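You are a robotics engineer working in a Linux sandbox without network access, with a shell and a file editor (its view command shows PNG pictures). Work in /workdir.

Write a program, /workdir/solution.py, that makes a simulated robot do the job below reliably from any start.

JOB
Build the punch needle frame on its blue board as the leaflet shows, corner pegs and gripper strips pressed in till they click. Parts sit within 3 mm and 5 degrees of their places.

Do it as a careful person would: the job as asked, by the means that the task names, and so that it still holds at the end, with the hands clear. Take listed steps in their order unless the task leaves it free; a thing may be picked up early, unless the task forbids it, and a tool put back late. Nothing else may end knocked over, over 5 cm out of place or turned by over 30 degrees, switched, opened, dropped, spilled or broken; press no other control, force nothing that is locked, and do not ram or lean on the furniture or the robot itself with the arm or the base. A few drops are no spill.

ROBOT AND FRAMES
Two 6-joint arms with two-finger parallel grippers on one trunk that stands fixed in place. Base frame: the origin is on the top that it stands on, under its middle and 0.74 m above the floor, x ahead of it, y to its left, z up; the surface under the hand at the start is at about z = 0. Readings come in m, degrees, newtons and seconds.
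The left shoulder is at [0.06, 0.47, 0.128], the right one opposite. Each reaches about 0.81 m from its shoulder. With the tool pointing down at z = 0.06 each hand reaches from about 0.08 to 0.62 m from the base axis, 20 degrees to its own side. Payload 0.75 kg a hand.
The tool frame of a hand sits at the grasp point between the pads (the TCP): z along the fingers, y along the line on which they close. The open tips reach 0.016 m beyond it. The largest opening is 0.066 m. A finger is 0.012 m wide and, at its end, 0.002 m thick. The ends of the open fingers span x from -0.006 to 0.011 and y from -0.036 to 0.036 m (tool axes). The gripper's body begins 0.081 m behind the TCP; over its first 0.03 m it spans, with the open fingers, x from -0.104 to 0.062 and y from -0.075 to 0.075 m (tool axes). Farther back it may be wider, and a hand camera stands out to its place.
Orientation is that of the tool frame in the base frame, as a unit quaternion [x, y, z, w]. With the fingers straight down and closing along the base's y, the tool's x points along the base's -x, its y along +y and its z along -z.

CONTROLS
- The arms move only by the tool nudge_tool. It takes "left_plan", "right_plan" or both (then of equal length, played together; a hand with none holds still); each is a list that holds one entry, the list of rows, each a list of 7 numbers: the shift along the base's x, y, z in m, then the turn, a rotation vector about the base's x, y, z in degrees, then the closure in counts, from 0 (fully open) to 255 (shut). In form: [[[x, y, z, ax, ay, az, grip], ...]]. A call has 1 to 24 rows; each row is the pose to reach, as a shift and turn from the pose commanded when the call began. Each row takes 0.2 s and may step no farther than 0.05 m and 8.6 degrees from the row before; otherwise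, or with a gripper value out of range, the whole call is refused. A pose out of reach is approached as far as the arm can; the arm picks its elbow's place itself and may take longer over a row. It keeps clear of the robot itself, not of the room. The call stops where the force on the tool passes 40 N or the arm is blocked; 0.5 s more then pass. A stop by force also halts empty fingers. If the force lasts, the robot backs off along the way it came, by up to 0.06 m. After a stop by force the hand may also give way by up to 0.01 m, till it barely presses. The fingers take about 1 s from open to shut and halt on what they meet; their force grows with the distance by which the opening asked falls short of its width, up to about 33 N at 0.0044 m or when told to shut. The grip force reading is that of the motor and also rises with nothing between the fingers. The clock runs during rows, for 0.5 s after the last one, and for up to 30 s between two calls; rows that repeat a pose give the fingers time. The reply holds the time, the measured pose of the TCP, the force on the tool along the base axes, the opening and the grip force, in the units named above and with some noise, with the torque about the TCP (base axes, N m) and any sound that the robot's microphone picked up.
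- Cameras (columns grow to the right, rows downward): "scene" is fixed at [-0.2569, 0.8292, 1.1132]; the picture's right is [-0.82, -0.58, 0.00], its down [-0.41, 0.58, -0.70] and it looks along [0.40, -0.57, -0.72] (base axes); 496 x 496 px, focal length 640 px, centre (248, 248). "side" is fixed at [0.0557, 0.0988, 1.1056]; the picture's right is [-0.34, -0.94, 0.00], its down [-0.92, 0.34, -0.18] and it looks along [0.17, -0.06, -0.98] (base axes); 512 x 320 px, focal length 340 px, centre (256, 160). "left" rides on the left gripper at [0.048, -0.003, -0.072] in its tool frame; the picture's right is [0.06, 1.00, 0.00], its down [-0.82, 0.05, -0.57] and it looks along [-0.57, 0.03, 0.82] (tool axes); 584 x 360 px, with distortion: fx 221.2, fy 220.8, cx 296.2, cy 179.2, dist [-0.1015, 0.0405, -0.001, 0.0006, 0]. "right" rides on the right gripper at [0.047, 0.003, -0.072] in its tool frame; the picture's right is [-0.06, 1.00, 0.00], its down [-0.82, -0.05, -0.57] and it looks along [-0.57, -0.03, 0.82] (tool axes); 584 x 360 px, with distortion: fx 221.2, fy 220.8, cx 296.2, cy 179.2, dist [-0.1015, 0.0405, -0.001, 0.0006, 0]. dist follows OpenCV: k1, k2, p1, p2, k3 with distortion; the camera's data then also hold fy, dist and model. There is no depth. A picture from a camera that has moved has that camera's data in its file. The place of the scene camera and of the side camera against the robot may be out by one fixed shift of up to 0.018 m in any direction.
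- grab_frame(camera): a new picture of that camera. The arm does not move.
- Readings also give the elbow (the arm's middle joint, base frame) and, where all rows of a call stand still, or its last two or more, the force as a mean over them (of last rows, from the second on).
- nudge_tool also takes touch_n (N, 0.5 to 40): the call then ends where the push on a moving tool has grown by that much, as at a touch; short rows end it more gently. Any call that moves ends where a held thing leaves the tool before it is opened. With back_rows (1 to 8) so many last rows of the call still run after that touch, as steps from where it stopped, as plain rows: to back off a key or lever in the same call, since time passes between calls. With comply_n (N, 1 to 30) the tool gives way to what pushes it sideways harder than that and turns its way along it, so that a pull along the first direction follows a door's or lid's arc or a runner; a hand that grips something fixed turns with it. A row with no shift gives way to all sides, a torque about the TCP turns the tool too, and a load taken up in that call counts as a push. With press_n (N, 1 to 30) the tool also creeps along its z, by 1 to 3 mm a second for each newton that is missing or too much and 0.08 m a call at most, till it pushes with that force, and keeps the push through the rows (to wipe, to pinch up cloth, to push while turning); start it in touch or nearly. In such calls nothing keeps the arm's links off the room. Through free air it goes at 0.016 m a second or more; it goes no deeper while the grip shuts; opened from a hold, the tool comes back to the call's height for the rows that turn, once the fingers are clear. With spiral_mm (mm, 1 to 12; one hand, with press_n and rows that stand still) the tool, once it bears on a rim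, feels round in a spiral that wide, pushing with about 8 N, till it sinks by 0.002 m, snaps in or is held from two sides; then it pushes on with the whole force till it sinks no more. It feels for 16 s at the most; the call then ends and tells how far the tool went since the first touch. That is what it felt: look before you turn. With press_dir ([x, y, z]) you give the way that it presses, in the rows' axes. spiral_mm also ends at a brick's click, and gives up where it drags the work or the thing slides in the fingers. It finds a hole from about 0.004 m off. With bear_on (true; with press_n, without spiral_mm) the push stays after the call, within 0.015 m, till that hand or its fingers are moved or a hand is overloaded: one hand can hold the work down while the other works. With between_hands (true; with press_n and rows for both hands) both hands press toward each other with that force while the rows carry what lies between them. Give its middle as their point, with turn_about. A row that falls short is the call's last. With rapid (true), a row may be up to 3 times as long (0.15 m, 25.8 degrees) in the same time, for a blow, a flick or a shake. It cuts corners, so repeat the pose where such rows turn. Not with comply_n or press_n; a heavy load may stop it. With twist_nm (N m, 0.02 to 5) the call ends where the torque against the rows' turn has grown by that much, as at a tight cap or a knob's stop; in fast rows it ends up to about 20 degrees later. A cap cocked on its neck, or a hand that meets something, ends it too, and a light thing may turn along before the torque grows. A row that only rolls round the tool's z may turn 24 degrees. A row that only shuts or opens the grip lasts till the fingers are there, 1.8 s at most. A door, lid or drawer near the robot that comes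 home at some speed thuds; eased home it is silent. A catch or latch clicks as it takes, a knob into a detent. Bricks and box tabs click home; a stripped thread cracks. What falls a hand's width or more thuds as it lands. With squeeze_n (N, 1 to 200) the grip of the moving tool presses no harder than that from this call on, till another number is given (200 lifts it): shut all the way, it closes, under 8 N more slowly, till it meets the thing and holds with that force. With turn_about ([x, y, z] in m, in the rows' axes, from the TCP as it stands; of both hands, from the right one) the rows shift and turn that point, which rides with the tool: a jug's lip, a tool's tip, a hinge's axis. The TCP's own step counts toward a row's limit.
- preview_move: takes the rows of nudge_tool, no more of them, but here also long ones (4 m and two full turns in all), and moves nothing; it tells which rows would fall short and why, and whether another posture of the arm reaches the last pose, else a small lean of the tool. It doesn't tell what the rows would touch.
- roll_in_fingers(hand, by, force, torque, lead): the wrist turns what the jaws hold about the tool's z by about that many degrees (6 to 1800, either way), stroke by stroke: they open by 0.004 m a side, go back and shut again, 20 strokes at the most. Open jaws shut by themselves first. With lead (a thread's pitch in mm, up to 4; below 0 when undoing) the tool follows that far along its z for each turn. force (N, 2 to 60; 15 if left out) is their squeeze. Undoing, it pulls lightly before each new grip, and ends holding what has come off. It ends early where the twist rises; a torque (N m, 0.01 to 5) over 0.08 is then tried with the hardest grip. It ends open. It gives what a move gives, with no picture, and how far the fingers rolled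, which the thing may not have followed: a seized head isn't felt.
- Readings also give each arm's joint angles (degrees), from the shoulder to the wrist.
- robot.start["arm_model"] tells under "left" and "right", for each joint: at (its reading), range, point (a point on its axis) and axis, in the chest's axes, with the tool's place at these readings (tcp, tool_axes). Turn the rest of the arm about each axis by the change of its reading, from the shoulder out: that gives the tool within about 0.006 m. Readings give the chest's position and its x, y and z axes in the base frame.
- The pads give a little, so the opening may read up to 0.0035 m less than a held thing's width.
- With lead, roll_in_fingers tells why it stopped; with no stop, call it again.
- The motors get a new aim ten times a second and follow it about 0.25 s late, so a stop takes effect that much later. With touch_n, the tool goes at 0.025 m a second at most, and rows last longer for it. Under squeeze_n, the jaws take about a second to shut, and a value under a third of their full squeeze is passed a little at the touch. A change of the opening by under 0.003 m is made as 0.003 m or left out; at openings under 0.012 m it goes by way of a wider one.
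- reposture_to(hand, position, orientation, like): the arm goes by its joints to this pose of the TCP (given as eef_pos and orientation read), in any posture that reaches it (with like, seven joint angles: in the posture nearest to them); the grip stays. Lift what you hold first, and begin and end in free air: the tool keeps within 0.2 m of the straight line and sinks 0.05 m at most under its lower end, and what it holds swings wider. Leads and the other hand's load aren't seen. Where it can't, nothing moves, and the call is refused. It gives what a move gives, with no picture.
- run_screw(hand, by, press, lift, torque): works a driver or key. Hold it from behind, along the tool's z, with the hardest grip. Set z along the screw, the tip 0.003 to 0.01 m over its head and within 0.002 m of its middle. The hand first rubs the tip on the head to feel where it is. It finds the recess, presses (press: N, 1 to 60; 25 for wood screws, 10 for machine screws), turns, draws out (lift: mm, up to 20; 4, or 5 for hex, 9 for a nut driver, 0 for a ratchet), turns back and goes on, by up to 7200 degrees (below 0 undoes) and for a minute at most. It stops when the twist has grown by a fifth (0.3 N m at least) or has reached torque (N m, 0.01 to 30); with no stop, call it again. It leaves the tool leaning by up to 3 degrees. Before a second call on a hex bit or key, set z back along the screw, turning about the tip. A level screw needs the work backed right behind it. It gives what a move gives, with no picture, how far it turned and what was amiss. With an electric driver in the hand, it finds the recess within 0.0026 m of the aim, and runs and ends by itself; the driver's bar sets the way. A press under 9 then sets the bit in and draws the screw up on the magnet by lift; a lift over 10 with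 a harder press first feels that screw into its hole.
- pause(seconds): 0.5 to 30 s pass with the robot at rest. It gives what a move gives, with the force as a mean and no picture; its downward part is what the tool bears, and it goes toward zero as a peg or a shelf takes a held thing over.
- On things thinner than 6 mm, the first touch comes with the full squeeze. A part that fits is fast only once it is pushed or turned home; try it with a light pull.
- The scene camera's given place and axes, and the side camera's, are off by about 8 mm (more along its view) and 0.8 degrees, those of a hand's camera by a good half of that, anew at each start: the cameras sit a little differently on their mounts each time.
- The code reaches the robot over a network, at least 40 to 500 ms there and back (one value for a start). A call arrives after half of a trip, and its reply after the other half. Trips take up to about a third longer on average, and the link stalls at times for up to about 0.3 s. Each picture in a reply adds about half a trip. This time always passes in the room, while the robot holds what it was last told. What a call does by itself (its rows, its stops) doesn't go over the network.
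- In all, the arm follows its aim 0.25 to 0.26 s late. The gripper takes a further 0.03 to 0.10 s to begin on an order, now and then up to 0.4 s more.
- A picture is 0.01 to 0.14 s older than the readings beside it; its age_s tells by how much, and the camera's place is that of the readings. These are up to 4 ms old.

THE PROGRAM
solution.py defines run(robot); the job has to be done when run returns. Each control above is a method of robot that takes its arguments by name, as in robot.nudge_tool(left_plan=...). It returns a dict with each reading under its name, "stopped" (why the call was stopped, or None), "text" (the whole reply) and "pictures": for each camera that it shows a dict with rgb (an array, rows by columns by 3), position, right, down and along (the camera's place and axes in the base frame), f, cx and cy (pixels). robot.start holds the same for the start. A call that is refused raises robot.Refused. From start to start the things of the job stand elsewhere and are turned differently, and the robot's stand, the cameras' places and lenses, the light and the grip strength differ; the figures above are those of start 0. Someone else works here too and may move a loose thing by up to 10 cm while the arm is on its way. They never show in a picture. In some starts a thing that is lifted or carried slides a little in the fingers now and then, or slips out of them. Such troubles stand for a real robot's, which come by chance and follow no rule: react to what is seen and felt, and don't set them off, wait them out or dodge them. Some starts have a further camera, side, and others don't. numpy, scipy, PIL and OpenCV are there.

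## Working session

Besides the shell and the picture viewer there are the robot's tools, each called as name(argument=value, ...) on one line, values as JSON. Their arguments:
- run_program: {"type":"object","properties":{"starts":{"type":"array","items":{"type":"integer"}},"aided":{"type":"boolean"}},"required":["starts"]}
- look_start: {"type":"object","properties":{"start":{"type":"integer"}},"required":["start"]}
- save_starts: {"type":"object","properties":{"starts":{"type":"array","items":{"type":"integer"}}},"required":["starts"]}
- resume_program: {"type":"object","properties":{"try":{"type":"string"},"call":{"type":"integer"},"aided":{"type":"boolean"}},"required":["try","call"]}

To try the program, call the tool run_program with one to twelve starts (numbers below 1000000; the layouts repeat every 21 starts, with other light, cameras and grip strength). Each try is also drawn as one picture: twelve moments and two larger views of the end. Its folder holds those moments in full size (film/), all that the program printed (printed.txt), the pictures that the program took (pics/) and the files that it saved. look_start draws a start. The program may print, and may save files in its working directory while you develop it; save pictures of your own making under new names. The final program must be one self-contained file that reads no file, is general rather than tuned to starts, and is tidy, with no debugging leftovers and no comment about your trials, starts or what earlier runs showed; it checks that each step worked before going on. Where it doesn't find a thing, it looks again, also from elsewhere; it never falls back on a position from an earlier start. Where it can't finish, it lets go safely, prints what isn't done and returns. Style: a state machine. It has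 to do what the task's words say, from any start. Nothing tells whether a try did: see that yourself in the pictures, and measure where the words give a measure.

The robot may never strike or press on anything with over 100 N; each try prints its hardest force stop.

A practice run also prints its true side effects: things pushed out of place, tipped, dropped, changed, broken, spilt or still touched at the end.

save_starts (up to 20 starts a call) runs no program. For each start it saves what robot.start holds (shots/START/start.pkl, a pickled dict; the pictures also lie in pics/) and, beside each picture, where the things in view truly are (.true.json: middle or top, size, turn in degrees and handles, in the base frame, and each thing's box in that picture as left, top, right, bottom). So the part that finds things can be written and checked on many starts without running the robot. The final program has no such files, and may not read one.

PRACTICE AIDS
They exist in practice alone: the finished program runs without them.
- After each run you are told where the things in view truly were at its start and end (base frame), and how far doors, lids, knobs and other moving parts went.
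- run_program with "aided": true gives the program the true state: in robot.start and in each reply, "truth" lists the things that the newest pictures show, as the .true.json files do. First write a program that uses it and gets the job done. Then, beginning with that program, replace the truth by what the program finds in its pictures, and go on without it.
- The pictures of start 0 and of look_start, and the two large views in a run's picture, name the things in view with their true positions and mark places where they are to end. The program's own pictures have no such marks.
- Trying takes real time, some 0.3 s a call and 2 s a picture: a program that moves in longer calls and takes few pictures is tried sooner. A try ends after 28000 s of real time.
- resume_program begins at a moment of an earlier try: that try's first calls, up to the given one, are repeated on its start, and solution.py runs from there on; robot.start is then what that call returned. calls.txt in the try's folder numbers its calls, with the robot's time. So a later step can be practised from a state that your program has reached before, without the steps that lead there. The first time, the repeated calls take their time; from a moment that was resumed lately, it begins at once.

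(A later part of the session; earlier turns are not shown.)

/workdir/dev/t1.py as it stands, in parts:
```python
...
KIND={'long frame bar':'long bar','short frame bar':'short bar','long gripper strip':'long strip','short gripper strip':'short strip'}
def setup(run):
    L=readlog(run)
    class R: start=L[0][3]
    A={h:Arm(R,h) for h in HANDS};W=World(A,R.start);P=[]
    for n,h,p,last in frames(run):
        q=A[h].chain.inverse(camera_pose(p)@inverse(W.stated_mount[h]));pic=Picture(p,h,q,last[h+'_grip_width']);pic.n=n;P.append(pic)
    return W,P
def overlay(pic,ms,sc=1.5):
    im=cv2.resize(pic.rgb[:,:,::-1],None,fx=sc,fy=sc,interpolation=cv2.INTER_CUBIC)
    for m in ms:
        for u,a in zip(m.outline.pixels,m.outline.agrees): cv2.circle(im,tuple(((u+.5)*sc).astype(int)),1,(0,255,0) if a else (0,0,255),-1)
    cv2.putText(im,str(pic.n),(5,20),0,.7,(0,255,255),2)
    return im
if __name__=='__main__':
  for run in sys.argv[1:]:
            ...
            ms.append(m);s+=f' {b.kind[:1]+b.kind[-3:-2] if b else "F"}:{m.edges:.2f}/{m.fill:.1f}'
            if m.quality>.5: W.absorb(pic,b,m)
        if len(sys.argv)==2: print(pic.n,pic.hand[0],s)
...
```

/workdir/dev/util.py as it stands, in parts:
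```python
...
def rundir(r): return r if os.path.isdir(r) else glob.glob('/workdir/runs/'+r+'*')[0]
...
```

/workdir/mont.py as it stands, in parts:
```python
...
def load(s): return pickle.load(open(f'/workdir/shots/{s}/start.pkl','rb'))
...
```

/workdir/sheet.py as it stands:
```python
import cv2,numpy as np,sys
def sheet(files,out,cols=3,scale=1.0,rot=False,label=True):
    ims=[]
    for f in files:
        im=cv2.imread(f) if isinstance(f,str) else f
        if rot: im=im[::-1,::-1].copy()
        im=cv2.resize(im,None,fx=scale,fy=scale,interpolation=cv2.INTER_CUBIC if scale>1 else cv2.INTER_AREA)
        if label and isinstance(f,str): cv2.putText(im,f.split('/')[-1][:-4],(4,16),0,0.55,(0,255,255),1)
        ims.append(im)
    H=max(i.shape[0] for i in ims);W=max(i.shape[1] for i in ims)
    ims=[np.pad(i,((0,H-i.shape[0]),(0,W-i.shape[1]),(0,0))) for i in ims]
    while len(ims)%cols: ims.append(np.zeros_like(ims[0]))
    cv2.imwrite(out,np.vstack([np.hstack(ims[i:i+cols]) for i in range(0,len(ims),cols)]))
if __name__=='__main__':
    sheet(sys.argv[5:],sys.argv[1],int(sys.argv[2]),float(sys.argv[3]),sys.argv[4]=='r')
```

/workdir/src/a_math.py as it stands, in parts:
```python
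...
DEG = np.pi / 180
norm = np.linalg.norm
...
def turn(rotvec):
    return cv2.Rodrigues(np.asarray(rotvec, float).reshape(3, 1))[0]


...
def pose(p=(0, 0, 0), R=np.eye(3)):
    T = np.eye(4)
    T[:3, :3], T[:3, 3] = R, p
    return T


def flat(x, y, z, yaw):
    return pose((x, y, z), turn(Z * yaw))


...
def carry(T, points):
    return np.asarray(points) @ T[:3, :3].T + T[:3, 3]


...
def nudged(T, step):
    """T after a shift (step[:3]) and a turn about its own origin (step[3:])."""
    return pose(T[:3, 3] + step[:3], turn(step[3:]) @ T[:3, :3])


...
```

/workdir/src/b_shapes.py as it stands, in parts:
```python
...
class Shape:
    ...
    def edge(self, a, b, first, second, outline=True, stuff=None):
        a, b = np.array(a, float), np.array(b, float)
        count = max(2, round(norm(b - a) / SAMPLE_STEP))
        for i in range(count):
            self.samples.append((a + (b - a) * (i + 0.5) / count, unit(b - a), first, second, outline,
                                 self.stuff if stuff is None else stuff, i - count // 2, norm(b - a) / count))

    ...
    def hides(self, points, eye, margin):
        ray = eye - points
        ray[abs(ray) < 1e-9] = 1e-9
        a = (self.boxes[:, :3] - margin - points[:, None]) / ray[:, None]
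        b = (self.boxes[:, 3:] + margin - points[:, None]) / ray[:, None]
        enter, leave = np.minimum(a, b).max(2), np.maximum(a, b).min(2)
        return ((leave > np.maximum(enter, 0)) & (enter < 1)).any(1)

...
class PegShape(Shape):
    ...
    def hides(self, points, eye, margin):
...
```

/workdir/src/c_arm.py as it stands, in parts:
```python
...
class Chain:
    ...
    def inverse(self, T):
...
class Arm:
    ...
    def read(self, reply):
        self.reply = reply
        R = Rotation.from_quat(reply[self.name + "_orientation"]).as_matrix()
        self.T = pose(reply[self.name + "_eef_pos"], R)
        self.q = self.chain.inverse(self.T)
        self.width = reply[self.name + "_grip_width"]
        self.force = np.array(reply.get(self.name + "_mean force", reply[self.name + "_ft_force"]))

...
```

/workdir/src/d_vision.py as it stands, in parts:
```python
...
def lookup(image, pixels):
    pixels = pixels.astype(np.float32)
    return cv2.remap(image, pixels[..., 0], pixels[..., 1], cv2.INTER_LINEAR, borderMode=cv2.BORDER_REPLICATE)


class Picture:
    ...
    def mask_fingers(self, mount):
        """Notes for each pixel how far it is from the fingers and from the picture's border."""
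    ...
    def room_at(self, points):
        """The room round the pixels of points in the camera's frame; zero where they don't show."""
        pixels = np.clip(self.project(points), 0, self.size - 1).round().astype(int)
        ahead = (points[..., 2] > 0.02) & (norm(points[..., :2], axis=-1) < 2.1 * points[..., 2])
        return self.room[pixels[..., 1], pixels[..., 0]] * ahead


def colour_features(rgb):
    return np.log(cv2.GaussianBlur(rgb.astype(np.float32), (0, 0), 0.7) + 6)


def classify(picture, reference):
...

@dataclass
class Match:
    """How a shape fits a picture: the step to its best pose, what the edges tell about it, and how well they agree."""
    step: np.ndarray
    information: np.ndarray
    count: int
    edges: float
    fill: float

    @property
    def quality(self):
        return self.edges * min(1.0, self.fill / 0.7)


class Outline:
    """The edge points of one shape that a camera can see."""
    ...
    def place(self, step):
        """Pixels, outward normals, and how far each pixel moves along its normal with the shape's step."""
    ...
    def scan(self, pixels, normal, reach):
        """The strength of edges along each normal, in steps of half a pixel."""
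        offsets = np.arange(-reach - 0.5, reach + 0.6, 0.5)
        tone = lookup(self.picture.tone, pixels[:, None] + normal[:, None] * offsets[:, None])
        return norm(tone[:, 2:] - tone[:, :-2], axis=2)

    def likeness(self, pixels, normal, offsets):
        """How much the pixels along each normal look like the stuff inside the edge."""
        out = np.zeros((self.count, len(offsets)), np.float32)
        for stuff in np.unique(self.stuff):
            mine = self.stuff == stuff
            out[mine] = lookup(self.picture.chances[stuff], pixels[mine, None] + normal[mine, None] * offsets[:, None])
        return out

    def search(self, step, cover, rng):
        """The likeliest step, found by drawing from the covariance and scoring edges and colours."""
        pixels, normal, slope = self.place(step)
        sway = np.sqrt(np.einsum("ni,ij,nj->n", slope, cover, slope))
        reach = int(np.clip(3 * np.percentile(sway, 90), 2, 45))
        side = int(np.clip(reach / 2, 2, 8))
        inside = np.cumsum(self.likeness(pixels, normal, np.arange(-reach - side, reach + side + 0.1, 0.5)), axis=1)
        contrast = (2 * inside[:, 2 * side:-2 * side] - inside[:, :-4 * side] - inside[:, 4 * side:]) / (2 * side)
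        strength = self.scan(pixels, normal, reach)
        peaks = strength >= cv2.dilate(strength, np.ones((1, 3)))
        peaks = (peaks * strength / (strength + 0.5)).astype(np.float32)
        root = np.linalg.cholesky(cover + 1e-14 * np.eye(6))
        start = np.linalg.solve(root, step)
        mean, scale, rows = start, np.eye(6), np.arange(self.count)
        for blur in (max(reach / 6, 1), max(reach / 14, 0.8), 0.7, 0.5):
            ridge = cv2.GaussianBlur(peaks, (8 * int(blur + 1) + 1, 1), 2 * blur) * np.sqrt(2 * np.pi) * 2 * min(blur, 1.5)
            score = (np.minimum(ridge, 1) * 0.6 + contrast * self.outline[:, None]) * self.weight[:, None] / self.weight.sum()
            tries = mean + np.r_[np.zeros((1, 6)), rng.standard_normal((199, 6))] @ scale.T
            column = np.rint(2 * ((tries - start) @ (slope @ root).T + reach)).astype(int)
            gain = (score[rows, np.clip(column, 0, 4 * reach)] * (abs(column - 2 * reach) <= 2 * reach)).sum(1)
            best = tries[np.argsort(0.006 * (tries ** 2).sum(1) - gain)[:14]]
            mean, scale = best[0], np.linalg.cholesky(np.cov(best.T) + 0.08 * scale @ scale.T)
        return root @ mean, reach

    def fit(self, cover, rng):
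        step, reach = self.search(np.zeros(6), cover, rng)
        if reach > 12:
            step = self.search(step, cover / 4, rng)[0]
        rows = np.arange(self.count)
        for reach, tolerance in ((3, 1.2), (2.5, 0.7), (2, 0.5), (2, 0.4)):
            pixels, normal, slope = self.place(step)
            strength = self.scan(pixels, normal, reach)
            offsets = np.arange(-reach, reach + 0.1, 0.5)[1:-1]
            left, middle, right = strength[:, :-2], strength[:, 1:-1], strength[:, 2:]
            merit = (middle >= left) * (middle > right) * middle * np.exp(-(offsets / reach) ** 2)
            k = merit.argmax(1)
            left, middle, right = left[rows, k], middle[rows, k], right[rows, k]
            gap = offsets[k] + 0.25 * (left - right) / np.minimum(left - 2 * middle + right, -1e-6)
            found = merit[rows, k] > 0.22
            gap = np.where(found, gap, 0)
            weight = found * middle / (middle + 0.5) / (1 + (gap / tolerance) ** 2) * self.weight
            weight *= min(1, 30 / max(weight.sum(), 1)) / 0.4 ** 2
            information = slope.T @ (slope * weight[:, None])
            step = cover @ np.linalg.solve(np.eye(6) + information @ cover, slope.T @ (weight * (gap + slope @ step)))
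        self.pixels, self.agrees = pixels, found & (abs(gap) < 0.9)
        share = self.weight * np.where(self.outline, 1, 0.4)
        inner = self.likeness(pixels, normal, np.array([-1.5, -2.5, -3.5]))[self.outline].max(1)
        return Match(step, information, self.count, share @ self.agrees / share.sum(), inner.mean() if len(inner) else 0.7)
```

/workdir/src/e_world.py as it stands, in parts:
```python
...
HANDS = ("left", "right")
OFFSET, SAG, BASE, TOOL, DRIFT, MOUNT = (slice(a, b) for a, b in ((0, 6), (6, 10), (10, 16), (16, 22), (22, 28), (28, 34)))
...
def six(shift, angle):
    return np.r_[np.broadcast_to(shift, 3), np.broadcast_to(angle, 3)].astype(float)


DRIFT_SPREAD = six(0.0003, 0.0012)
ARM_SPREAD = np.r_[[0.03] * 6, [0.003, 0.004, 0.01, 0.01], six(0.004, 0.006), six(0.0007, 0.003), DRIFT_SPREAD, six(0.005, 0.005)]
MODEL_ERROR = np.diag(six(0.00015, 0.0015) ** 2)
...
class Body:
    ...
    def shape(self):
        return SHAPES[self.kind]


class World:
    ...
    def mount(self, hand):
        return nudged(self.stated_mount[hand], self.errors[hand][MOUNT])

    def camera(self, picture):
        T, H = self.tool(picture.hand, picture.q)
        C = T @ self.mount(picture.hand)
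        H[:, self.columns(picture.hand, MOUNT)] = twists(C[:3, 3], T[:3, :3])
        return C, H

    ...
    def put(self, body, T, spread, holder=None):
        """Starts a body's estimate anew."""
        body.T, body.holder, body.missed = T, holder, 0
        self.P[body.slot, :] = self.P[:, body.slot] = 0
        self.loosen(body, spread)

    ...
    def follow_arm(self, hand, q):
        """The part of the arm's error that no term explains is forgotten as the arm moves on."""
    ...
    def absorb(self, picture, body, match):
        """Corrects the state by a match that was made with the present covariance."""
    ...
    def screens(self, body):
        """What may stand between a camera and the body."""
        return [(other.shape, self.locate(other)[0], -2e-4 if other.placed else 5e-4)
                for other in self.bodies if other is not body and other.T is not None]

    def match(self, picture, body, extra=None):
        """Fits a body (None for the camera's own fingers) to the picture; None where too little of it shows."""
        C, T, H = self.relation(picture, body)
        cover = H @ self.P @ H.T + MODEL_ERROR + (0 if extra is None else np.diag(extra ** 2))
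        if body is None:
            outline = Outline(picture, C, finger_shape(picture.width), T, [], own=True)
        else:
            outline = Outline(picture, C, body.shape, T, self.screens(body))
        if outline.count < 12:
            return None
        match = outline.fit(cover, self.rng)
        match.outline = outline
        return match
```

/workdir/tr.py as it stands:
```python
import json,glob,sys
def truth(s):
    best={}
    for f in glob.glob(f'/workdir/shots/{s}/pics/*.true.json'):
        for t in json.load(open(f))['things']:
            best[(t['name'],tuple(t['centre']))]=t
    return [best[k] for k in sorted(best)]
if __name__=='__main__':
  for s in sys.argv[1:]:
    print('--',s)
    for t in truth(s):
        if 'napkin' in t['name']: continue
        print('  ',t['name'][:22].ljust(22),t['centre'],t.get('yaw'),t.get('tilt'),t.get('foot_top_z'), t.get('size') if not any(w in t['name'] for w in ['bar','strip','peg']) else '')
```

View /workdir/v/a.png

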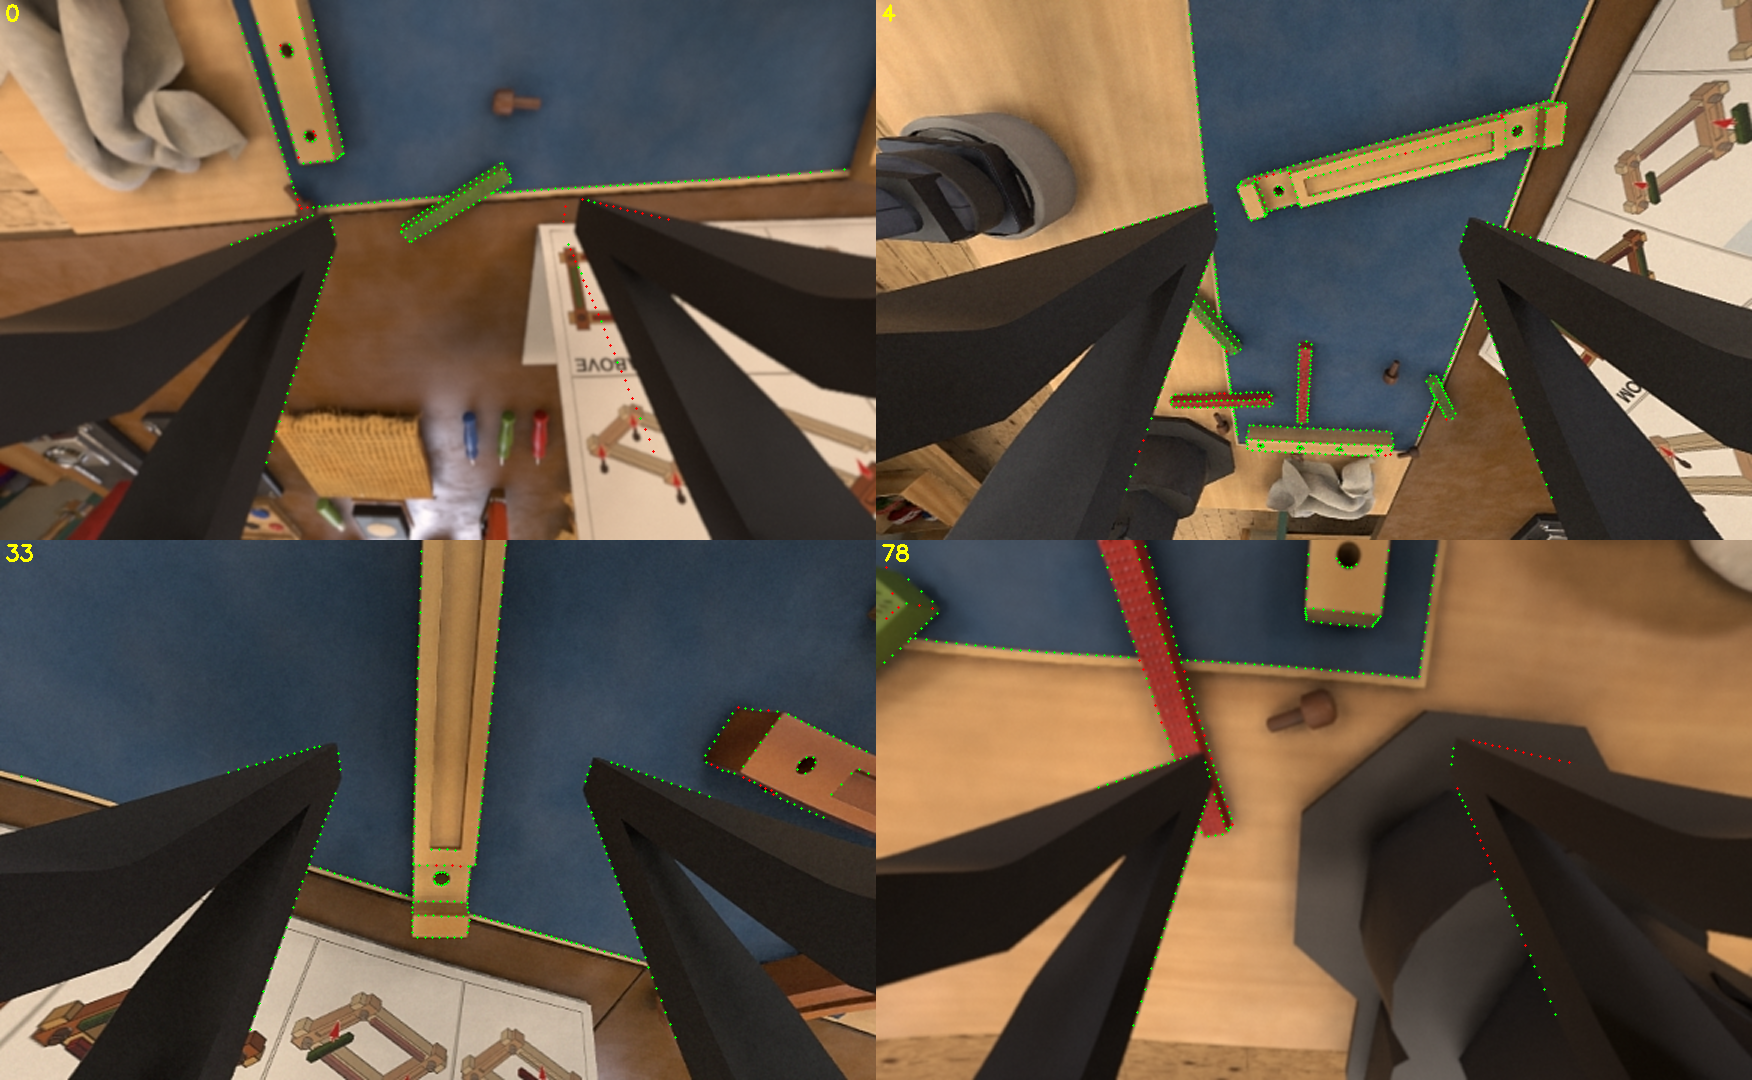

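```bash
cd /workdir; export OMP_NUM_THREADS=1; python3 - <<'E'
s=open('src/d_vision.py').read()
s=s.replace('''    def fit(self, cover, rng):
        step, reach = self.search(np.zeros(6), cover, rng)
        if reach > 12:
            step = self.search(step, cover / 4, rng)[0]
        rows = np.arange(self.count)
''','''    def fit(self, cover, rng):
        """The best of as many searches as the doubt about the pose calls for."""
        matches = []
        while True:
            step, reach = self.search(np.zeros(6), cover, rng)
            if reach > 10:
                step = self.search(step, cover / 4, rng)[0]
            matches.append(self.refine(step, cover))
            best = max(matches, key=lambda m: m.quality - 0.002 * m.step @ np.linalg.solve(cover, m.step))
            if len(matches) >= (reach // 12 + 1 if best.quality > 0.9 else reach // 3):
                return best

    def refine(self, step, cover):
        rows = np.arange(self.count)
''')
s=s.replace('''        self.pixels, self.agrees = pixels, found & (abs(gap) < 0.9)
''','''        agrees = found & (abs(gap) < 0.9)
''').replace("share @ self.agrees / share.sum(), inner.mean() if len(inner) else 0.7)","share @ agrees / share.sum(),\n                     inner.mean() if len(inner) else 0.7, pixels, agrees)").replace("    fill: float\n","    fill: float\n    pixels: np.ndarray\n    agrees: np.ndarray\n")
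open('src/d_vision.py','w').write(s)
s=open('src/e_world.py').read()
s=s.replace('''        match = outline.fit(cover, self.rng)
        match.outline = outline
        return match''','''        return outline.fit(cover, self.rng)''').replace("np.r_[[0.03] * 6, [0.003, 0.004, 0.01, 0.01], six(0.004, 0.006), six(0.0007, 0.003)","np.r_[0.012, 0.008, 0.012, 0.035, 0.035, 0.04, 0.001, 0.002, 0.005, 0.005,\n                   six((0.006, 0.003, 0.002), (0.004, 0.008, 0.003)), six(0.0006, 0.003)")
open('src/e_world.py','w').write(s)
s=open('dev/t1.py').read().replace("m.outline.pixels,m.outline.agrees","m.pixels,m.agrees").replace("if m.quality>.5","if m.edges>(.85 if b is None else .7)")
open('dev/t1.py','w').write(s)
E
cat > dev/t2.py <<'E'
from t1 import *
RUNS='007_start43 007_start48 007_start53 008_start42 008_start45 008_start50 008_start58 008_start59 008_start61'.split()
def lying(x,y,z,yaw): return flat(x,y,z+.0072,yaw)@pose(R=turn(Y*(90-14)*DEG))
def solve(run):
    W,P=setup(run);st=int(rundir(run).split('start')[-1])
    for t in truth(st%21):
        if 'board' in t['name']: W.put(W.board,flat(*t['centre'][:2],0,0),six((.001,.001,0),(0,0,.003)))
        elif t['name'] in KIND:
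            b=next(b for b in W.parts if b.kind==KIND[t['name']] and b.T is None)
            W.put(b,flat(*t['centre'],t['yaw']*DEG)@pose((0,0,-.001 if 'strip' in b.kind else 0)),six(.001,(.05,.05,.01) if t.get('tilt',0)>1 else .01))
    def sweep():
      for pic in P:
        if pic.chances is None: pic.chances=classify(pic,None)
        W.follow_arm(pic.hand,pic.q);pic.ok={}
        for b in [None]+[b for b in W.bodies if b.T is not None]:
            if b is W.board: pic.mask_fingers(W.mount(pic.hand))
            m=W.match(pic,b)
            if m is None: continue
            pic.ok[b]=m.edges>(.85 if b is None else .72)
            if pic.ok[b]: W.absorb(pic,b,m)
        pic.C=W.camera(pic)[0]
    sweep();sweep()
    for t in truth(st%21):
        if 'peg' in t['name']:
            b=next(b for b in W.parts if b.kind=='peg' and b.T is None);c=np.array(t['centre'])
            V=sorted([p for p in P if p.hand=='right' and p.room_at(carry(inverse(p.C),c))>25],key=lambda p:norm(p.C[:3,3]-c))[:2];best=(0,None)
            for T in ([pose(c+Z*.0035)] if c[2]>.025 else [lying(*c[:2],c[2]-.009,y)@pose((0,0,.0035)) for y in np.arange(12)*30*DEG]):
                q=[]
                for p in V:
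                    m=Outline(p,p.C,b.shape,T,W.screens(b)).fit(np.diag(six(.002,(.1,.1,.2))**2),W.rng);q.append(m)
                sc=sum(m.quality for m in q)
                if q and sc>best[0]: best=(sc,nudged(T,q[0].step))
            if best[1] is not None: W.put(b,best[1],six(.001,.05))
    sweep()
    return W,P
if __name__=='__main__':
  data=[]
  for run in RUNS:
    W,P=solve(run);felt={h:[] for h in HANDS};rows=[]
    for h in HANDS: e=W.errors[h]*1e3;print(run[-2:],h[0],*[e[k].round(1) for k in(OFFSET,SAG,BASE,TOOL)])
    for pic in P:
        F=colour_features(pic.rgb);st=2
        # rays through a grid: invert the distortion
        gx,gy=np.meshgrid(np.arange(0,584,st),np.arange(0,360,st));K=np.array([[pic.focal[0],0,pic.centre[0]],[0,pic.focal[1],pic.centre[1]],[0,0,1]])
        xy=cv2.undistortPoints(np.c_[gx.ravel(),gy.ravel()].astype(float)[:,None],K,pic.dist)[:,0];ray=np.c_[xy,np.ones(len(xy))]@pic.C[:3,:3].T;eye=pic.C[:3,3]
        t=np.where(ray[:,2]<-.05,-eye[2]/np.minimum(ray[:,2],-.05),np.nan);G=eye+ray*t[:,None];G8=carry(inverse(W.board.T),eye+ray*(t*(1-.008/eye[2]))[:,None])
        lab=np.full(len(G),-1);ok=(G[:,0]>.0)&(G[:,0]<.6)&(abs(G[:,1])<.65)&(norm(G-eye,axis=1)<.5)
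        base=(norm(G[:,:2]-[.06,.47],axis=1)<.2)|(norm(G[:,:2]-[.06,-.47],axis=1)<.2)|(norm(G[:,:2],axis=1)<.1)
        lab[ok&(G[:,0]<.16)&(G[:,0]>.04)&~base&(abs(G8[:,1])<.45)]=8;lab[ok&(G[:,0]>.475)]=9;lab[ok&(abs(G8[:,1])>.47)&(G[:,0]>.22)&(G[:,0]<.42)]=10
        lab[ok&(abs(G8[:,:2])<FELT_HALF).all(1)]=FELT
        hitn=np.zeros(len(G),int);I=np.nonzero(ok)[0]
        for b in W.bodies:
            if b.T is None: continue
            Ti=inverse(b.T);hit=I[b.shape.hides(carry(Ti,G[I]),carry(Ti,eye),0)];hitn[hit]+=1;lab[hit]=b.shape.stuff if pic.ok.get(b) else -1
        lab[hitn>1]=-1;lab=lab.reshape(gx.shape);lab[pic.room[::st,::st]<3]=-1
        dark=(pic.room[::st,::st]==0)&(gy>300)&(abs(gx-292)>200)&(abs(gx-292)<285)&(gy<355);lab[dark]=ROBOT
        f=F[::st,::st]
        for c in range(11):
            m=cv2.erode((lab==c).astype(np.uint8),np.ones((3,3)) if c!=BROWN else np.ones((2,2)))>0;v=f[m]
            if c==FELT and len(v)>2000: felt[pic.hand].append(np.median(v,0))
            if len(v): v=v[np.random.permutation(len(v))[:300]];rows.append((pic.hand,c,v))
    for h in HANDS:
        print('   felt',np.exp(np.median(felt[h],0)).round(),np.std(felt[h],0))
        for hh,c,v in rows:
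            if hh==h: data.append((run,h,c,v,np.median(felt[h],0)))
    for p in P: p.chances=None;p.tone=None
    pickle.dump((W,P),open(f'/tmp/solved_{run}.pkl','wb'))
  pickle.dump(data,open('/tmp/colours.pkl','wb'))
E
cd dev; time python3 t2.py
```

```text
43 l [  5.2   5.9  -2.1 -19.3  -5.3 -38.8] [ 0.  -2.1 -2.7  0.2] [-3.4  0.5 -1.3 -0.5 -5.6  0.3] [-0.1  0.7  0.   4.6 -0.  -0.2]
43 r [  1.1   3.   -8.6  -6.7 -36.1 -36.5] [ 0.2  0.4 -3.8  1.3] [-8.9 -0.4 -0.7 -1.2 -3.8  0.1] [ 0.5  0.8 -0.2 -0.5 -0.6 -0.5]
   felt [54. 69. 92.] [0.07  0.079 0.092]
   felt [55. 71. 94.] [0.072 0.076 0.076]
48 l [ -5.4  -3.1  -0.7  19.1   9.6 -20. ] [ 0.  -1.2 -5.1 -3.4] [ 0.1 -0.4 -0.6  1.1  5.7 -0.3] [-0.3  0.2  0.1  4.4 -3.2 -0.3]
48 r [  1.6  -0.1  -1.4  -7.  -27.5  -8.1] [-0.1 -1.6 -3.1  0.7] [-7.6 -0.2 -0.5 -4.   2.9  0.1] [-0.4  0.2 -0.1 -3.2 -1.9 -0.6]
   felt [48. 59. 71.] [0.079 0.082 0.086]
   felt [59. 76. 94.] [0.073 0.077 0.08 ]
53 l [-19.4   2.1  -3.8  65.    4.4 -83.5] [-0.  -0.5 -5.8 -3.9] [ 0.  -2.7 -0.2  4.  -1.  -1.2] [ 0.5  0.8 -0.3  5.3  1.  -1.6]
53 r [ -2.2   3.2   5.4   5.  -13.1 -26.9] [ 0.  -1.6 -6.1  0.9] [-2.2  0.1  0.5 -0.  -4.9 -0.1] [ 0.4 -0.1  0.2  0.2 -0.4 -0.3]
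   felt [62. 78. 94.] [0.081 0.083 0.086]
   felt [57. 73. 89.] [0.083 0.085 0.085]
42 l [ -2.4   2.2   3.   15.7 -39.1  33.6] [-0.1 -0.5 -6.7 -4.4] [-7.5 -0.6  0.3  1.9 -2.2 -0.1] [ 0.1 -0.1 -0.   4.  -2.2 -0.2]
42 r [  5.3   8.8  -3.6 -15.  -34.2  12.6] [-0.2 -0.4 -3.1 -0.2] [-8.7  0.3  0.  -1.4 -4.8  0.3] [-0.4 -0.3  0.1 -1.9 -1.2 -0.1]
   felt [55. 67. 80.] [0.054 0.058 0.062]
   felt [55. 69. 84.] [0.078 0.079 0.075]
45 l [  7.    0.3   0.7 -24.3 -20.8   2.1] [-0.1 -0.1 -4.3 -3.5] [-3.6  1.1  0.2  0.8 -1.8  0.4] [ 0.1  0.2 -0.3  3.9 -2.8  0.9]
45 r [ 14.4   0.2  -4.  -56.  -11.3  46.9] [-0.3 -0.7 -5.  -0.5] [-3.8  3.8 -0.1 -1.5  3.7  0.9] [ 0.3 -0.3 -0.2 -3.4 -2.9  0.5]
   felt [65. 80. 97.] [0.057 0.064 0.07 ]
   felt [ 73.  88. 107.] [0.065 0.064 0.064]
50 l [-5.4 -2.3  1.9 15.2 24.6 50.3] [-0.4 -0.9 -3.3 -5.5] [ 5.6 -0.5 -0.5  3.8 10.7 -0.3] [ 1.   0.4 -0.3  4.9 -3.7 -0.1]
50 r [ -1.2  -7.8  -5.1   8.  -13.2 -11.5] [-0.2 -0.8 -4.4 -4. ] [-3.3 -1.1  1.4 -4.7 18.4 -0.1] [ 1.  -0.4  0.6 -0.8 -2.2 -1. ]
   felt [ 67.  86. 100.] [0.056 0.065 0.073]
   felt [ 80.  98. 113.] [0.068 0.066 0.066]
58 l [  9.3  -4.8  16.1 -38.2 -40.1 -34.8] [ 0.  -1.5 -3.2 -2.8] [-4.4  3.1  1.7 -1.3 -1.1  0.6] [ 0.8  0.5  0.   4.6 -0.6 -0.1]
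58 r [-16.3   0.9  -1.5  53.1  33.3  22.9] [-0.4 -0.5  9.2 13.2] [ 6.8 -2.8  5.3  2.3  5.2 -1. ] [ 3.2  3.2 -5.2 11.5  0.6  0.3]
   felt [55. 70. 84.] [0.045 0.048 0.048]
   felt [55. 70. 87.] [0.081 0.085 0.087]
59 l [-4.7 -2.9 13.7  9.1 27.1  9.5] [-0.  -2.  -6.4 -1.8] [ 7.1  0.8 -0.   1.4 -0.1 -0.3] [-0.4 -0.2 -0.1  3.9 -2.6 -0.2]
59 r [  8.5   4.1   0.9 -21.   61.8  24.9] [-0.2 -1.7 -1.5  1.8] [10.2 -0.6  0.4 -5.6 -1.4  0.5] [-0.4 -0.   0.1 -2.  -0.6  0.5]
   felt [55. 68. 83.] [0.037 0.037 0.038]
   felt [63. 76. 91.] [0.072 0.072 0.072]
61 l [-8.8  8.   0.9 28.3  0.9 -7.9] [-0.3 -0.6 -1.2 -5.5] [ 0.6  0.3  0.2  0.8 -2.5 -0.6] [-0.2 -0.2 -0.   2.3  0.6  0.5]
61 r [  3.5   2.6  -1.5 -16.8  42.7  39.9] [-0.4 -0.3 -6.   0.6] [ 6.1  1.   2.4 -6.2  2.8  0.2] [-0.9 -0.2  0.5 -4.9 -0.4  0.6]
   felt [60. 75. 90.] [0.059 0.061 0.061]
   felt [64. 77. 91.] [0.066 0.069 0.07 ]
real	2m1.784s
user	1m59.704s
sys	0m1.959s
```

```bash
cd /workdir/dev; export OMP_NUM_THREADS=1; cat > t3.py <<'E'
from util import *
D=pickle.load(open('/tmp/colours.pkl','rb'))
M=np.array([[1/3,1/3,1/3],[1,-1,0],[0,-1,1]])
cols=[(255,120,0),(120,220,255),(0,130,255),(0,0,255),(0,200,0),(255,0,255),(128,128,128),0,(200,255,255),(40,80,120),(255,255,255)]
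im=np.zeros((700,1400,3),np.uint8)
pts=np.vstack([np.c_[(v-ref)@M.T,np.full(len(v),c)] for r,h,c,v,ref in D if not(r.endswith('58') and h=='right')])
rng=np.random.default_rng(0)
for c in (10,9,8,0,6,1,2,3,4,5):
    p=pts[pts[:,3]==c];print(c,len(p),np.percentile(p[:,:3],[3,50,97],axis=0).T.round(2).tolist());p=p[rng.permutation(len(p))[:5000]]
    for l,a,b,_ in p:
        cv2.circle(im,(int(150+a*330),int(130-b*400)),0,cols[c],-1);cv2.circle(im,(int(850+a*330),int(330-l*220)),0,cols[c],-1)
cv2.imwrite('../v/a.png',im)
E
python3 t3.py
```

```text
10 34641 [[-0.27, 0.59, 0.89], [0.3, 0.37, 0.55], [-1.19, -0.43, -0.29]]
9 79265 [[-0.27, 0.08, 1.1], [0.26, 0.57, 0.65], [-0.89, -0.61, -0.25]]
8 60980 [[0.52, 0.73, 0.9], [0.41, 0.48, 0.51], [-0.63, -0.59, -0.48]]
0 87900 [[-0.44, -0.0, 0.19], [-0.05, 0.01, 0.08], [-0.06, -0.0, 0.04]]
6 87900 [[-1.23, -0.54, 1.01], [0.22, 0.33, 0.6], [-0.79, -0.3, -0.15]]
1 82596 [[-0.15, 0.59, 0.82], [0.44, 0.5, 0.61], [-0.81, -0.67, -0.56]]
2 36516 [[-0.59, 0.22, 0.63], [0.57, 0.76, 0.87], [-1.04, -0.75, -0.44]]
3 37548 [[-0.59, 0.04, 0.27], [1.03, 1.24, 1.44], [-0.41, -0.32, -0.24]]
4 35748 [[-0.4, 0.08, 0.32], [0.02, 0.09, 0.13], [-1.02, -0.87, -0.69]]
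5 19527 [[-0.68, -0.05, 0.47], [0.37, 0.56, 0.67], [-0.66, -0.45, -0.2]]
```

View /workdir/v/a.png

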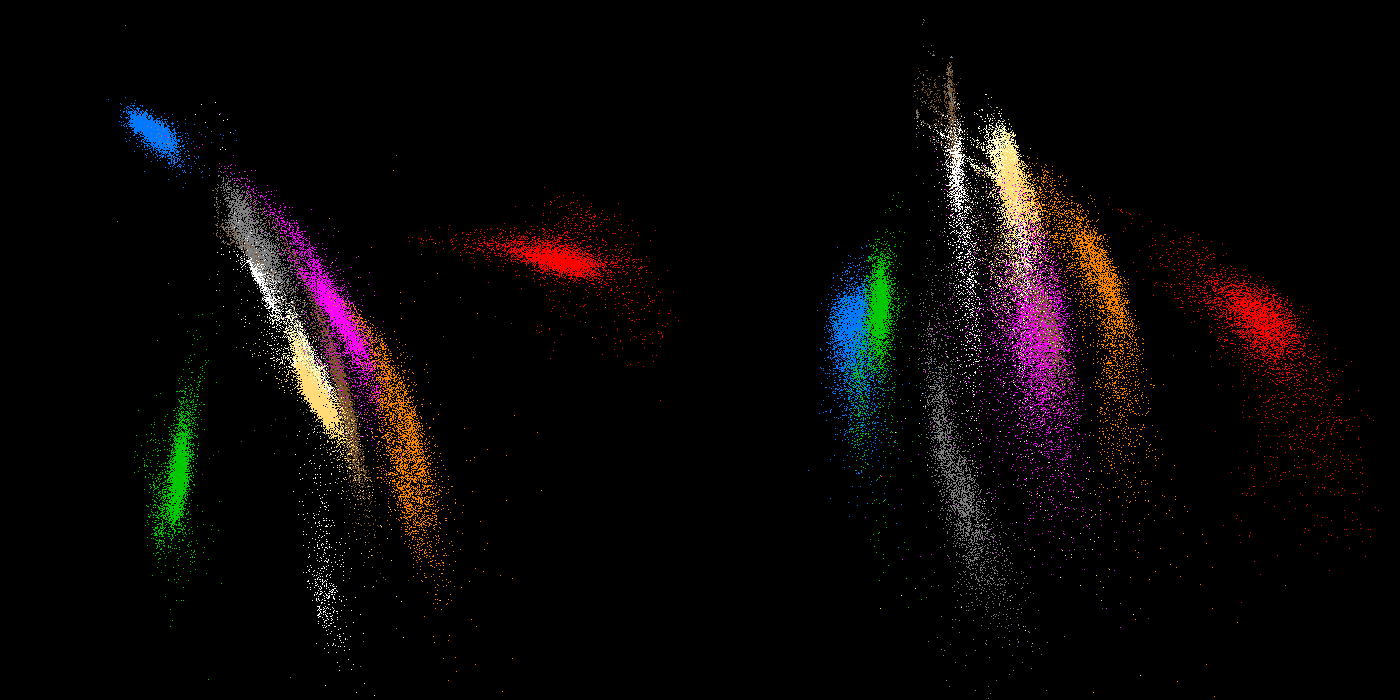

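```bash
cd /workdir/dev; export OMP_NUM_THREADS=1; cat > t4.py <<'E'
from util import *
D=pickle.load(open('/tmp/colours.pkl','rb'))
M=np.array([[1/3,1/3,1/3],[1,-1,0],[0,-1,1]])
pts=np.vstack([np.c_[(v-ref)@M.T,np.full(len(v),c)] for r,h,c,v,ref in D if not(r.endswith('58') and h=='right')])
rng=np.random.default_rng(0)
def em(p,k):
    p=p[rng.permutation(len(p))[:20000]];o=np.argsort(p[:,0] if k<3 else p[:,2]);mu=[p[i].mean(0) for i in np.array_split(o,k)];C=[np.cov(p.T)]*k;w=np.ones(k)/k
    for _ in range(60):
        L=np.array([w[j]*np.exp(-.5*((p-mu[j])@np.linalg.inv(C[j])*(p-mu[j])).sum(1))/np.sqrt(np.linalg.det(C[j])) for j in range(k)]);r=L/(L.sum(0)+1.)
        w=r.sum(1)/r.sum();mu=[r[j]@p/r[j].sum() for j in range(k)];C=[np.cov(p.T,aweights=r[j]+1e-12)+np.diag([.05,.008,.008])**2 for j in range(k)]
    return [(w[j],mu[j],np.linalg.cholesky(C[j])) for j in range(k)]
c=pts[:,3];l,a,b=pts[:,:3].T
G=[('FELT',c==0,2,2),('WOOD',(c==1)|((c==8)&(rng.random(len(c))<.3)),3,2),('ORANGE',c==2,2,1),('RED',c==3,2,1),('GREEN',c==4,2,1),('BROWN',c==5,2,1),('ROBOT',(c==6)&(l<.1)&(b>-.48),2,1),
('OTHER',(c==9)&(l<.6)&(a>.36),2,1.5),('OTHER',((c==9)|(c==10))&(a<.42)&(l>0),1,1),('OTHER',(c==10)&(b<-.85),1,.3)]
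for n,m,k,pr in G:
    for w,mu,L in em(pts[m,:3],k): print(f"    ({n}, {w*pr:.2f}, ({', '.join('%.2f'%x for x in mu)}), ({', '.join('%.3f'%x for x in L[np.tril_indices(3)])})),")
E
python3 t4.py | tee /tmp/gm.txt; python3 - <<'E'
from t1 import *
W,P=pickle.load(open('/tmp/solved_008_start58.pkl','rb'))
for p in P:
    if p.hand=='right': print(p.n,(p.q/DEG).round(),''.join('+' if v else '-' for v in p.ok.values()),end=' | ')
E
```

```text
    (FELT, 0.25, (-0.31, 0.04, -0.03), (0.174, 0.001, 0.040, 0.003, -0.018, 0.028)),
    (FELT, 1.75, (0.01, 0.01, -0.00), (0.124, 0.003, 0.032, 0.001, -0.014, 0.017)),
    (WOOD, 0.15, (0.15, 0.58, -0.75), (0.239, -0.019, 0.037, 0.042, -0.044, 0.047)),
    (WOOD, 1.64, (0.64, 0.50, -0.65), (0.133, -0.018, 0.030, 0.029, -0.033, 0.035)),
    (WOOD, 0.21, (0.24, 0.49, -0.62), (0.186, -0.008, 0.038, 0.001, -0.054, 0.032)),
    (ORANGE, 0.32, (-0.05, 0.80, -0.89), (0.314, -0.025, 0.037, 0.013, -0.056, 0.097)),
    (ORANGE, 0.68, (0.30, 0.72, -0.67), (0.200, -0.064, 0.048, 0.083, -0.094, 0.059)),
    (RED, 0.10, (-0.40, 1.36, -0.32), (0.207, -0.041, 0.083, 0.035, -0.052, 0.068)),
    (RED, 0.90, (0.05, 1.23, -0.32), (0.122, -0.051, 0.067, 0.009, -0.011, 0.022)),
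    (GREEN, 0.12, (-0.24, 0.04, -0.96), (0.176, -0.006, 0.034, 0.018, -0.024, 0.068)),
    (GREEN, 0.88, (0.10, 0.09, -0.85), (0.126, 0.002, 0.021, 0.014, 0.035, 0.064)),
    (BROWN, 0.22, (-0.19, 0.53, -0.46), (0.371, -0.047, 0.095, 0.040, -0.153, 0.061)),
    (BROWN, 0.78, (-0.02, 0.56, -0.45), (0.233, -0.012, 0.055, 0.011, -0.072, 0.035)),
    (ROBOT, 0.60, (-0.82, 0.36, -0.32), (0.208, -0.032, 0.036, 0.040, -0.024, 0.043)),
    (ROBOT, 0.40, (-0.38, 0.28, -0.23), (0.219, -0.009, 0.028, 0.002, -0.027, 0.036)),
    (OTHER, 1.26, (0.00, 0.59, -0.68), (0.150, -0.018, 0.029, 0.056, -0.083, 0.052)),
    (OTHER, 0.24, (0.25, 0.47, -0.41), (0.199, -0.034, 0.041, 0.061, -0.058, 0.048)),
    (OTHER, 1.00, (0.77, 0.32, -0.33), (0.270, -0.024, 0.029, 0.035, -0.027, 0.025)),
    (OTHER, 0.30, (0.27, 0.53, -1.11), (0.217, -0.022, 0.023, 0.024, -0.043, 0.097)),
0 [11. -8. 92. -0. 96. 11.] ++++++---+ | 48 [ 62.  36.  43.   0. 102. -28.] -+++++ | 51 [ 61.  30.  54.  -8. 111. -31.] +++++++++ | 54 [ 46.   8.  80. -11. 102. -46.] -+++++++++- | 57 [ 25.  -8.  97. -14.  97. -66.] -+++++++-+-+ | 60 [ 14.  32.  50.   4. 114.  16.] +++++-+ | 63 [ 49.  43.  31.   4. 111.  50.] ++++++++++ | 66 [ 56.  18.  69.  13. 102.  58.] ++++++++++ | 69 [ 59.   9.  84.  22. 100.  60.] +++++++ | 72 [ 53.  -1. 126.   0.  71.  -1.] -+++++ | 75 [-18.  -4. 128.   3.  72.   9.] -+++++- | 78 [-30.   6. 119.  13.  66.  48.] ++-++ | 82 [ 18.  37.  74.  -6.  84. -22.] -++ | 85 [ 46.  65.  17.  11. 110.  47.] ++++++ | 88 [ 11. -18. 130.  16.  68.  89.] -+++-++-+ | 91 [ 13.  -9. 126.  18.  61.  94.] -+++-++++ | 95 [52. 28. 82.  4. 86. 11.] +++++ | 98 [-9. 35. 74. -2. 88. -7.] ++++ | 101 [ 35.  -0.  96.   0.  84. -10.] +++-++-++ | 104 [35. -0. 96. -0. 84. -9.] -+++++++ | 107 [35. -0. 96.  0. 84. -9.] -+-+++++ | 
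```

```bash
cd /workdir; export OMP_NUM_THREADS=1; python3 - <<'E'
s=open('src/d_vision.py').read()
a=s.index('def colour_features');b=s.index('@dataclass\nclass Match')
gm=open('/tmp/gm.txt').read().replace('-0.00)','0.00)')
s=s[:a]+'''class Palette:
    """Tells the materials by their colours, taken against the felt's so that a camera's tint drops out.

    A colour is its log brightness, log red over green and log blue over green. Each row gives a material,
    a weight, a mean colour and the lower triangle of the root of its covariance."""

    SHADES = (
'''+''.join('    '+l+'\n' for l in gm.splitlines())+'''    )
    AXES = np.array([[1 / 3, 1 / 3, 1 / 3], [1, -1, 0], [0, -1, 1]], np.float32)
    LOW, STEP, CELLS = np.array([-1.6, -0.3, -1.5]), np.array([0.1, 0.02, 0.02]), (30, 100, 90)

    def __init__(self):
        colours = self.LOW + self.STEP * np.indices(self.CELLS).reshape(3, -1).T
        density = np.zeros((OTHER + 1, len(colours)))
        density[OTHER] = 1.0
        for stuff, weight, mean, triangle in self.SHADES:
            root = np.zeros((3, 3))
            root[np.tril_indices(3)] = triangle
            squares = (((colours - mean) @ np.linalg.inv(root).T) ** 2).sum(1)
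            density[stuff] += weight / np.linalg.det(root) * (1 + squares / 9) ** -6
        self.table = (255 * density / density.sum(0)).astype(np.uint8)
        self.felts = {}

    def classify(self, picture):
        colour = np.log(cv2.GaussianBlur(picture.rgb.astype(np.float32), (0, 0), 0.7) + 6) @ self.AXES.T
        sample = colour[::3, ::3].reshape(-1, 3)
        blue = sample[(sample[:, 2] - sample[:, 1] > 0.18) & (sample[:, 0] > 3.4)]
        felts = self.felts.setdefault(picture.hand, [])
        if len(blue) > 1000 and len(felts) < 15:
            felts.append(np.median(blue, axis=0))
        felt = np.median(felts, axis=0) if felts else np.array([4.3, -0.22, 0.19])
        cell = np.clip((colour - (felt + self.LOW - self.STEP / 2)) / self.STEP, 0, np.array(self.CELLS) - 1).astype(np.int32)
        picture.chances = self.table[:OTHER, np.ravel_multi_index(np.moveaxis(cell, 2, 0), self.CELLS)]


'''+s[b:]
s=s.replace('''    def likeness(self, pixels, normal, offsets):
        """How much the pixels along each normal look like the stuff inside the edge."""
        out = np.zeros((self.count, len(offsets)), np.float32)
        for stuff in np.unique(self.stuff):
            mine = self.stuff == stuff
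            out[mine] = lookup(self.picture.chances[stuff], pixels[mine, None] + normal[mine, None] * offsets[:, None])
        return out
''','''    def likeness(self, pixels, normal, offsets, stuffs):
        """How much the pixels along each normal look like that point's stuff."""
        out = np.zeros((self.count, len(offsets)), np.float32)
        for stuff in np.unique(stuffs):
            mine = stuffs == stuff
            out[mine] = lookup(self.picture.chances[stuff], pixels[mine, None] + normal[mine, None] * offsets[:, None])
        return out / 255
''').replace("np.arange(-reach - side, reach + side + 0.1, 0.5))","np.arange(-reach - side, reach + side + 0.1, 0.5), self.stuff)")
a=s.index('    def refine(')
s=s[:a]+'''    def refine(self, step, cover):
        """Draws the shape onto the nearest edges. Blur may make the whole outline a little wider or narrower."""
        rows, swell = np.arange(self.count), 0.0
        depths = np.array([-1.5, -2.5, -3.5])
        pixels, normal, _ = self.place(step)
        veiled = self.likeness(pixels, normal, depths, np.full(self.count, ROBOT)).min(1) > 0.6
        trust = self.weight * ((self.stuff == ROBOT) | ~veiled)
        for reach, tolerance in ((3, 1.2), (2.5, 0.7), (2, 0.5), (2, 0.4)):
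            pixels, normal, slope = self.place(step)
            strength = self.scan(pixels, normal, reach)
            offsets = np.arange(-reach, reach + 0.1, 0.5)[1:-1]
            left, middle, right = strength[:, :-2], strength[:, 1:-1], strength[:, 2:]
            merit = (middle >= left) * (middle > right) * middle * np.exp(-(offsets / reach) ** 2)
            k = merit.argmax(1)
            left, middle, right = left[rows, k], middle[rows, k], right[rows, k]
            found = merit[rows, k] > 0.2
            gap = np.where(found, offsets[k] + 0.25 * (left - right) / np.minimum(left - 2 * middle + right, -1e-6), 0)
            miss = gap - swell * self.outline
            weight = found * trust * middle / (middle + 0.5) / (1 + (miss / tolerance) ** 2)
            weight *= min(1, 30 / max(weight.sum(), 1)) / 0.4 ** 2
            target, rim = gap + slope @ step, weight * self.outline
            coupling, firmness = slope.T @ rim, rim.sum() + 1 / 0.25 ** 2
            information = slope.T @ (slope * weight[:, None]) - np.outer(coupling, coupling) / firmness
            pull = slope.T @ (weight * target) - coupling * (rim @ target) / firmness
            step = cover @ np.linalg.solve(np.eye(6) + information @ cover, pull)
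            swell = rim @ (target - slope @ step) / firmness
        agrees = found & (abs(miss) < 0.9)
        share, rim = trust * np.where(self.outline, 1, 0.4) + 1e-9, trust * self.outline + 1e-9
        inner = self.likeness(pixels, normal, depths, self.stuff).max(1)
        return Match(step, information, int((trust > 0).sum()), share @ agrees / share.sum(), rim @ inner / rim.sum(), pixels, agrees)
'''
s=s.replace("return self.edges * min(1.0, self.fill / 0.7)","return self.edges * min(1.0, self.fill / 0.6)")
open('src/d_vision.py','w').write(s)
s=open('dev/t1.py').read().replace("def setup(run):","PAL=Palette()\ndef classify(p,_): PAL.classify(p);return p.chances\ndef setup(run):\n    PAL.felts={}")
open('dev/t1.py','w').write(s)
E
cat > dev/t5.py <<'E'
from t1 import *
from t2 import RUNS
# finger bootstrap reliability and class pictures
ims=[];cols=np.array([(255,120,0),(120,220,255),(0,130,255),(0,0,255),(0,200,0),(255,0,255),(110,110,110)])
for run in RUNS:
    W,P=setup(run);o=''
    for h in HANDS:
        R=[]
        for p in [p for p in P if p.hand==h][:9]:
            classify(p,0);m=W.match(p,None);R.append((m.edges,m.fill,m.step))
        med=np.median([r[2] for r in R],0);o+=' | '+' '.join(f'{int(r[0]*99)}/{int(r[1]*9.9)}'+('' if norm((r[2]-med)[:3])<.001 else '!') for r in R)
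    print(run[-2:],o)
    if run[-2:] in('53','58','50','43'):
        p=[p for p in P if p.hand=='right'][{'53':5,'58':4,'50':5,'43':7}[run[-2:]]];ims+=[p.rgb[:,:,::-1].copy(),(np.tensordot(p.chances/255,cols,(0,0))).astype(np.uint8)]
sheet(ims,'../v/a.png',2,1,True)
E
cd dev; python3 t5.py
```

```text
43  | 96/9 96/8! 97/9! 96/9! 97/9! 96/9 97/9 97/8 97/9 | 95/9 95/8! 97/8! 97/9! 99/8! 94/9 97/9 96/8 97/9
48  | 96/9 96/9! 99/9 97/9 97/9 96/9! 96/9 97/9! 97/9! | 94/9! 99/8! 94/8! 99/9! 97/8! 99/9 95/9! 99/9 97/9
53  | 97/9 96/9! 97/9 97/9 96/9 95/9 95/9 97/9 99/9 | 94/9 94/8! 95/8! 97/8! 97/8! 95/9 95/9 95/9 95/9
42  | 97/9! 99/8! 96/8! 97/8! 96/8! 95/8! 97/9! 97/9! 97/9 | 99/9! 96/8! 97/8! 73/9! 72/9! 94/9! 99/9! 97/9! 99/8!
45  | 97/9 97/8! 96/8! 99/9! 96/9! 95/9 97/9 99/9 99/9 | 92/9! 97/9! 97/9! 97/9! 99/9! 99/9! 94/9! 96/9! 95/9
50  | 99/9! 96/8! 99/8! 97/8! 97/8! 97/9 97/9! 97/9 97/8 | 97/9! 99/8! 99/8! 97/8! 99/8! 94/9 99/9! 99/9! 97/9
58  | 99/5 97/8! 99/8! 97/7! 97/8! 96/8 96/9 96/9 99/8 | 97/9! 97/8! 97/9! 97/9! 97/9! 95/9! 99/9! 99/9! 99/9
59  | 89/9! 99/7! 97/8! 99/8! 99/7! 95/8! 99/9! 99/9! 97/9 | 99/9! 97/8! 96/9! 97/8! 97/8! 95/9! 97/9! 99/9! 99/9
61  | 95/9! 97/8! 96/8! 96/9! 97/8! 95/8! 97/9! 99/9! 99/9 | 97/9! 99/8! 99/8! 97/8! 93/8! 94/9! 99/9 99/8! 99/9!
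```

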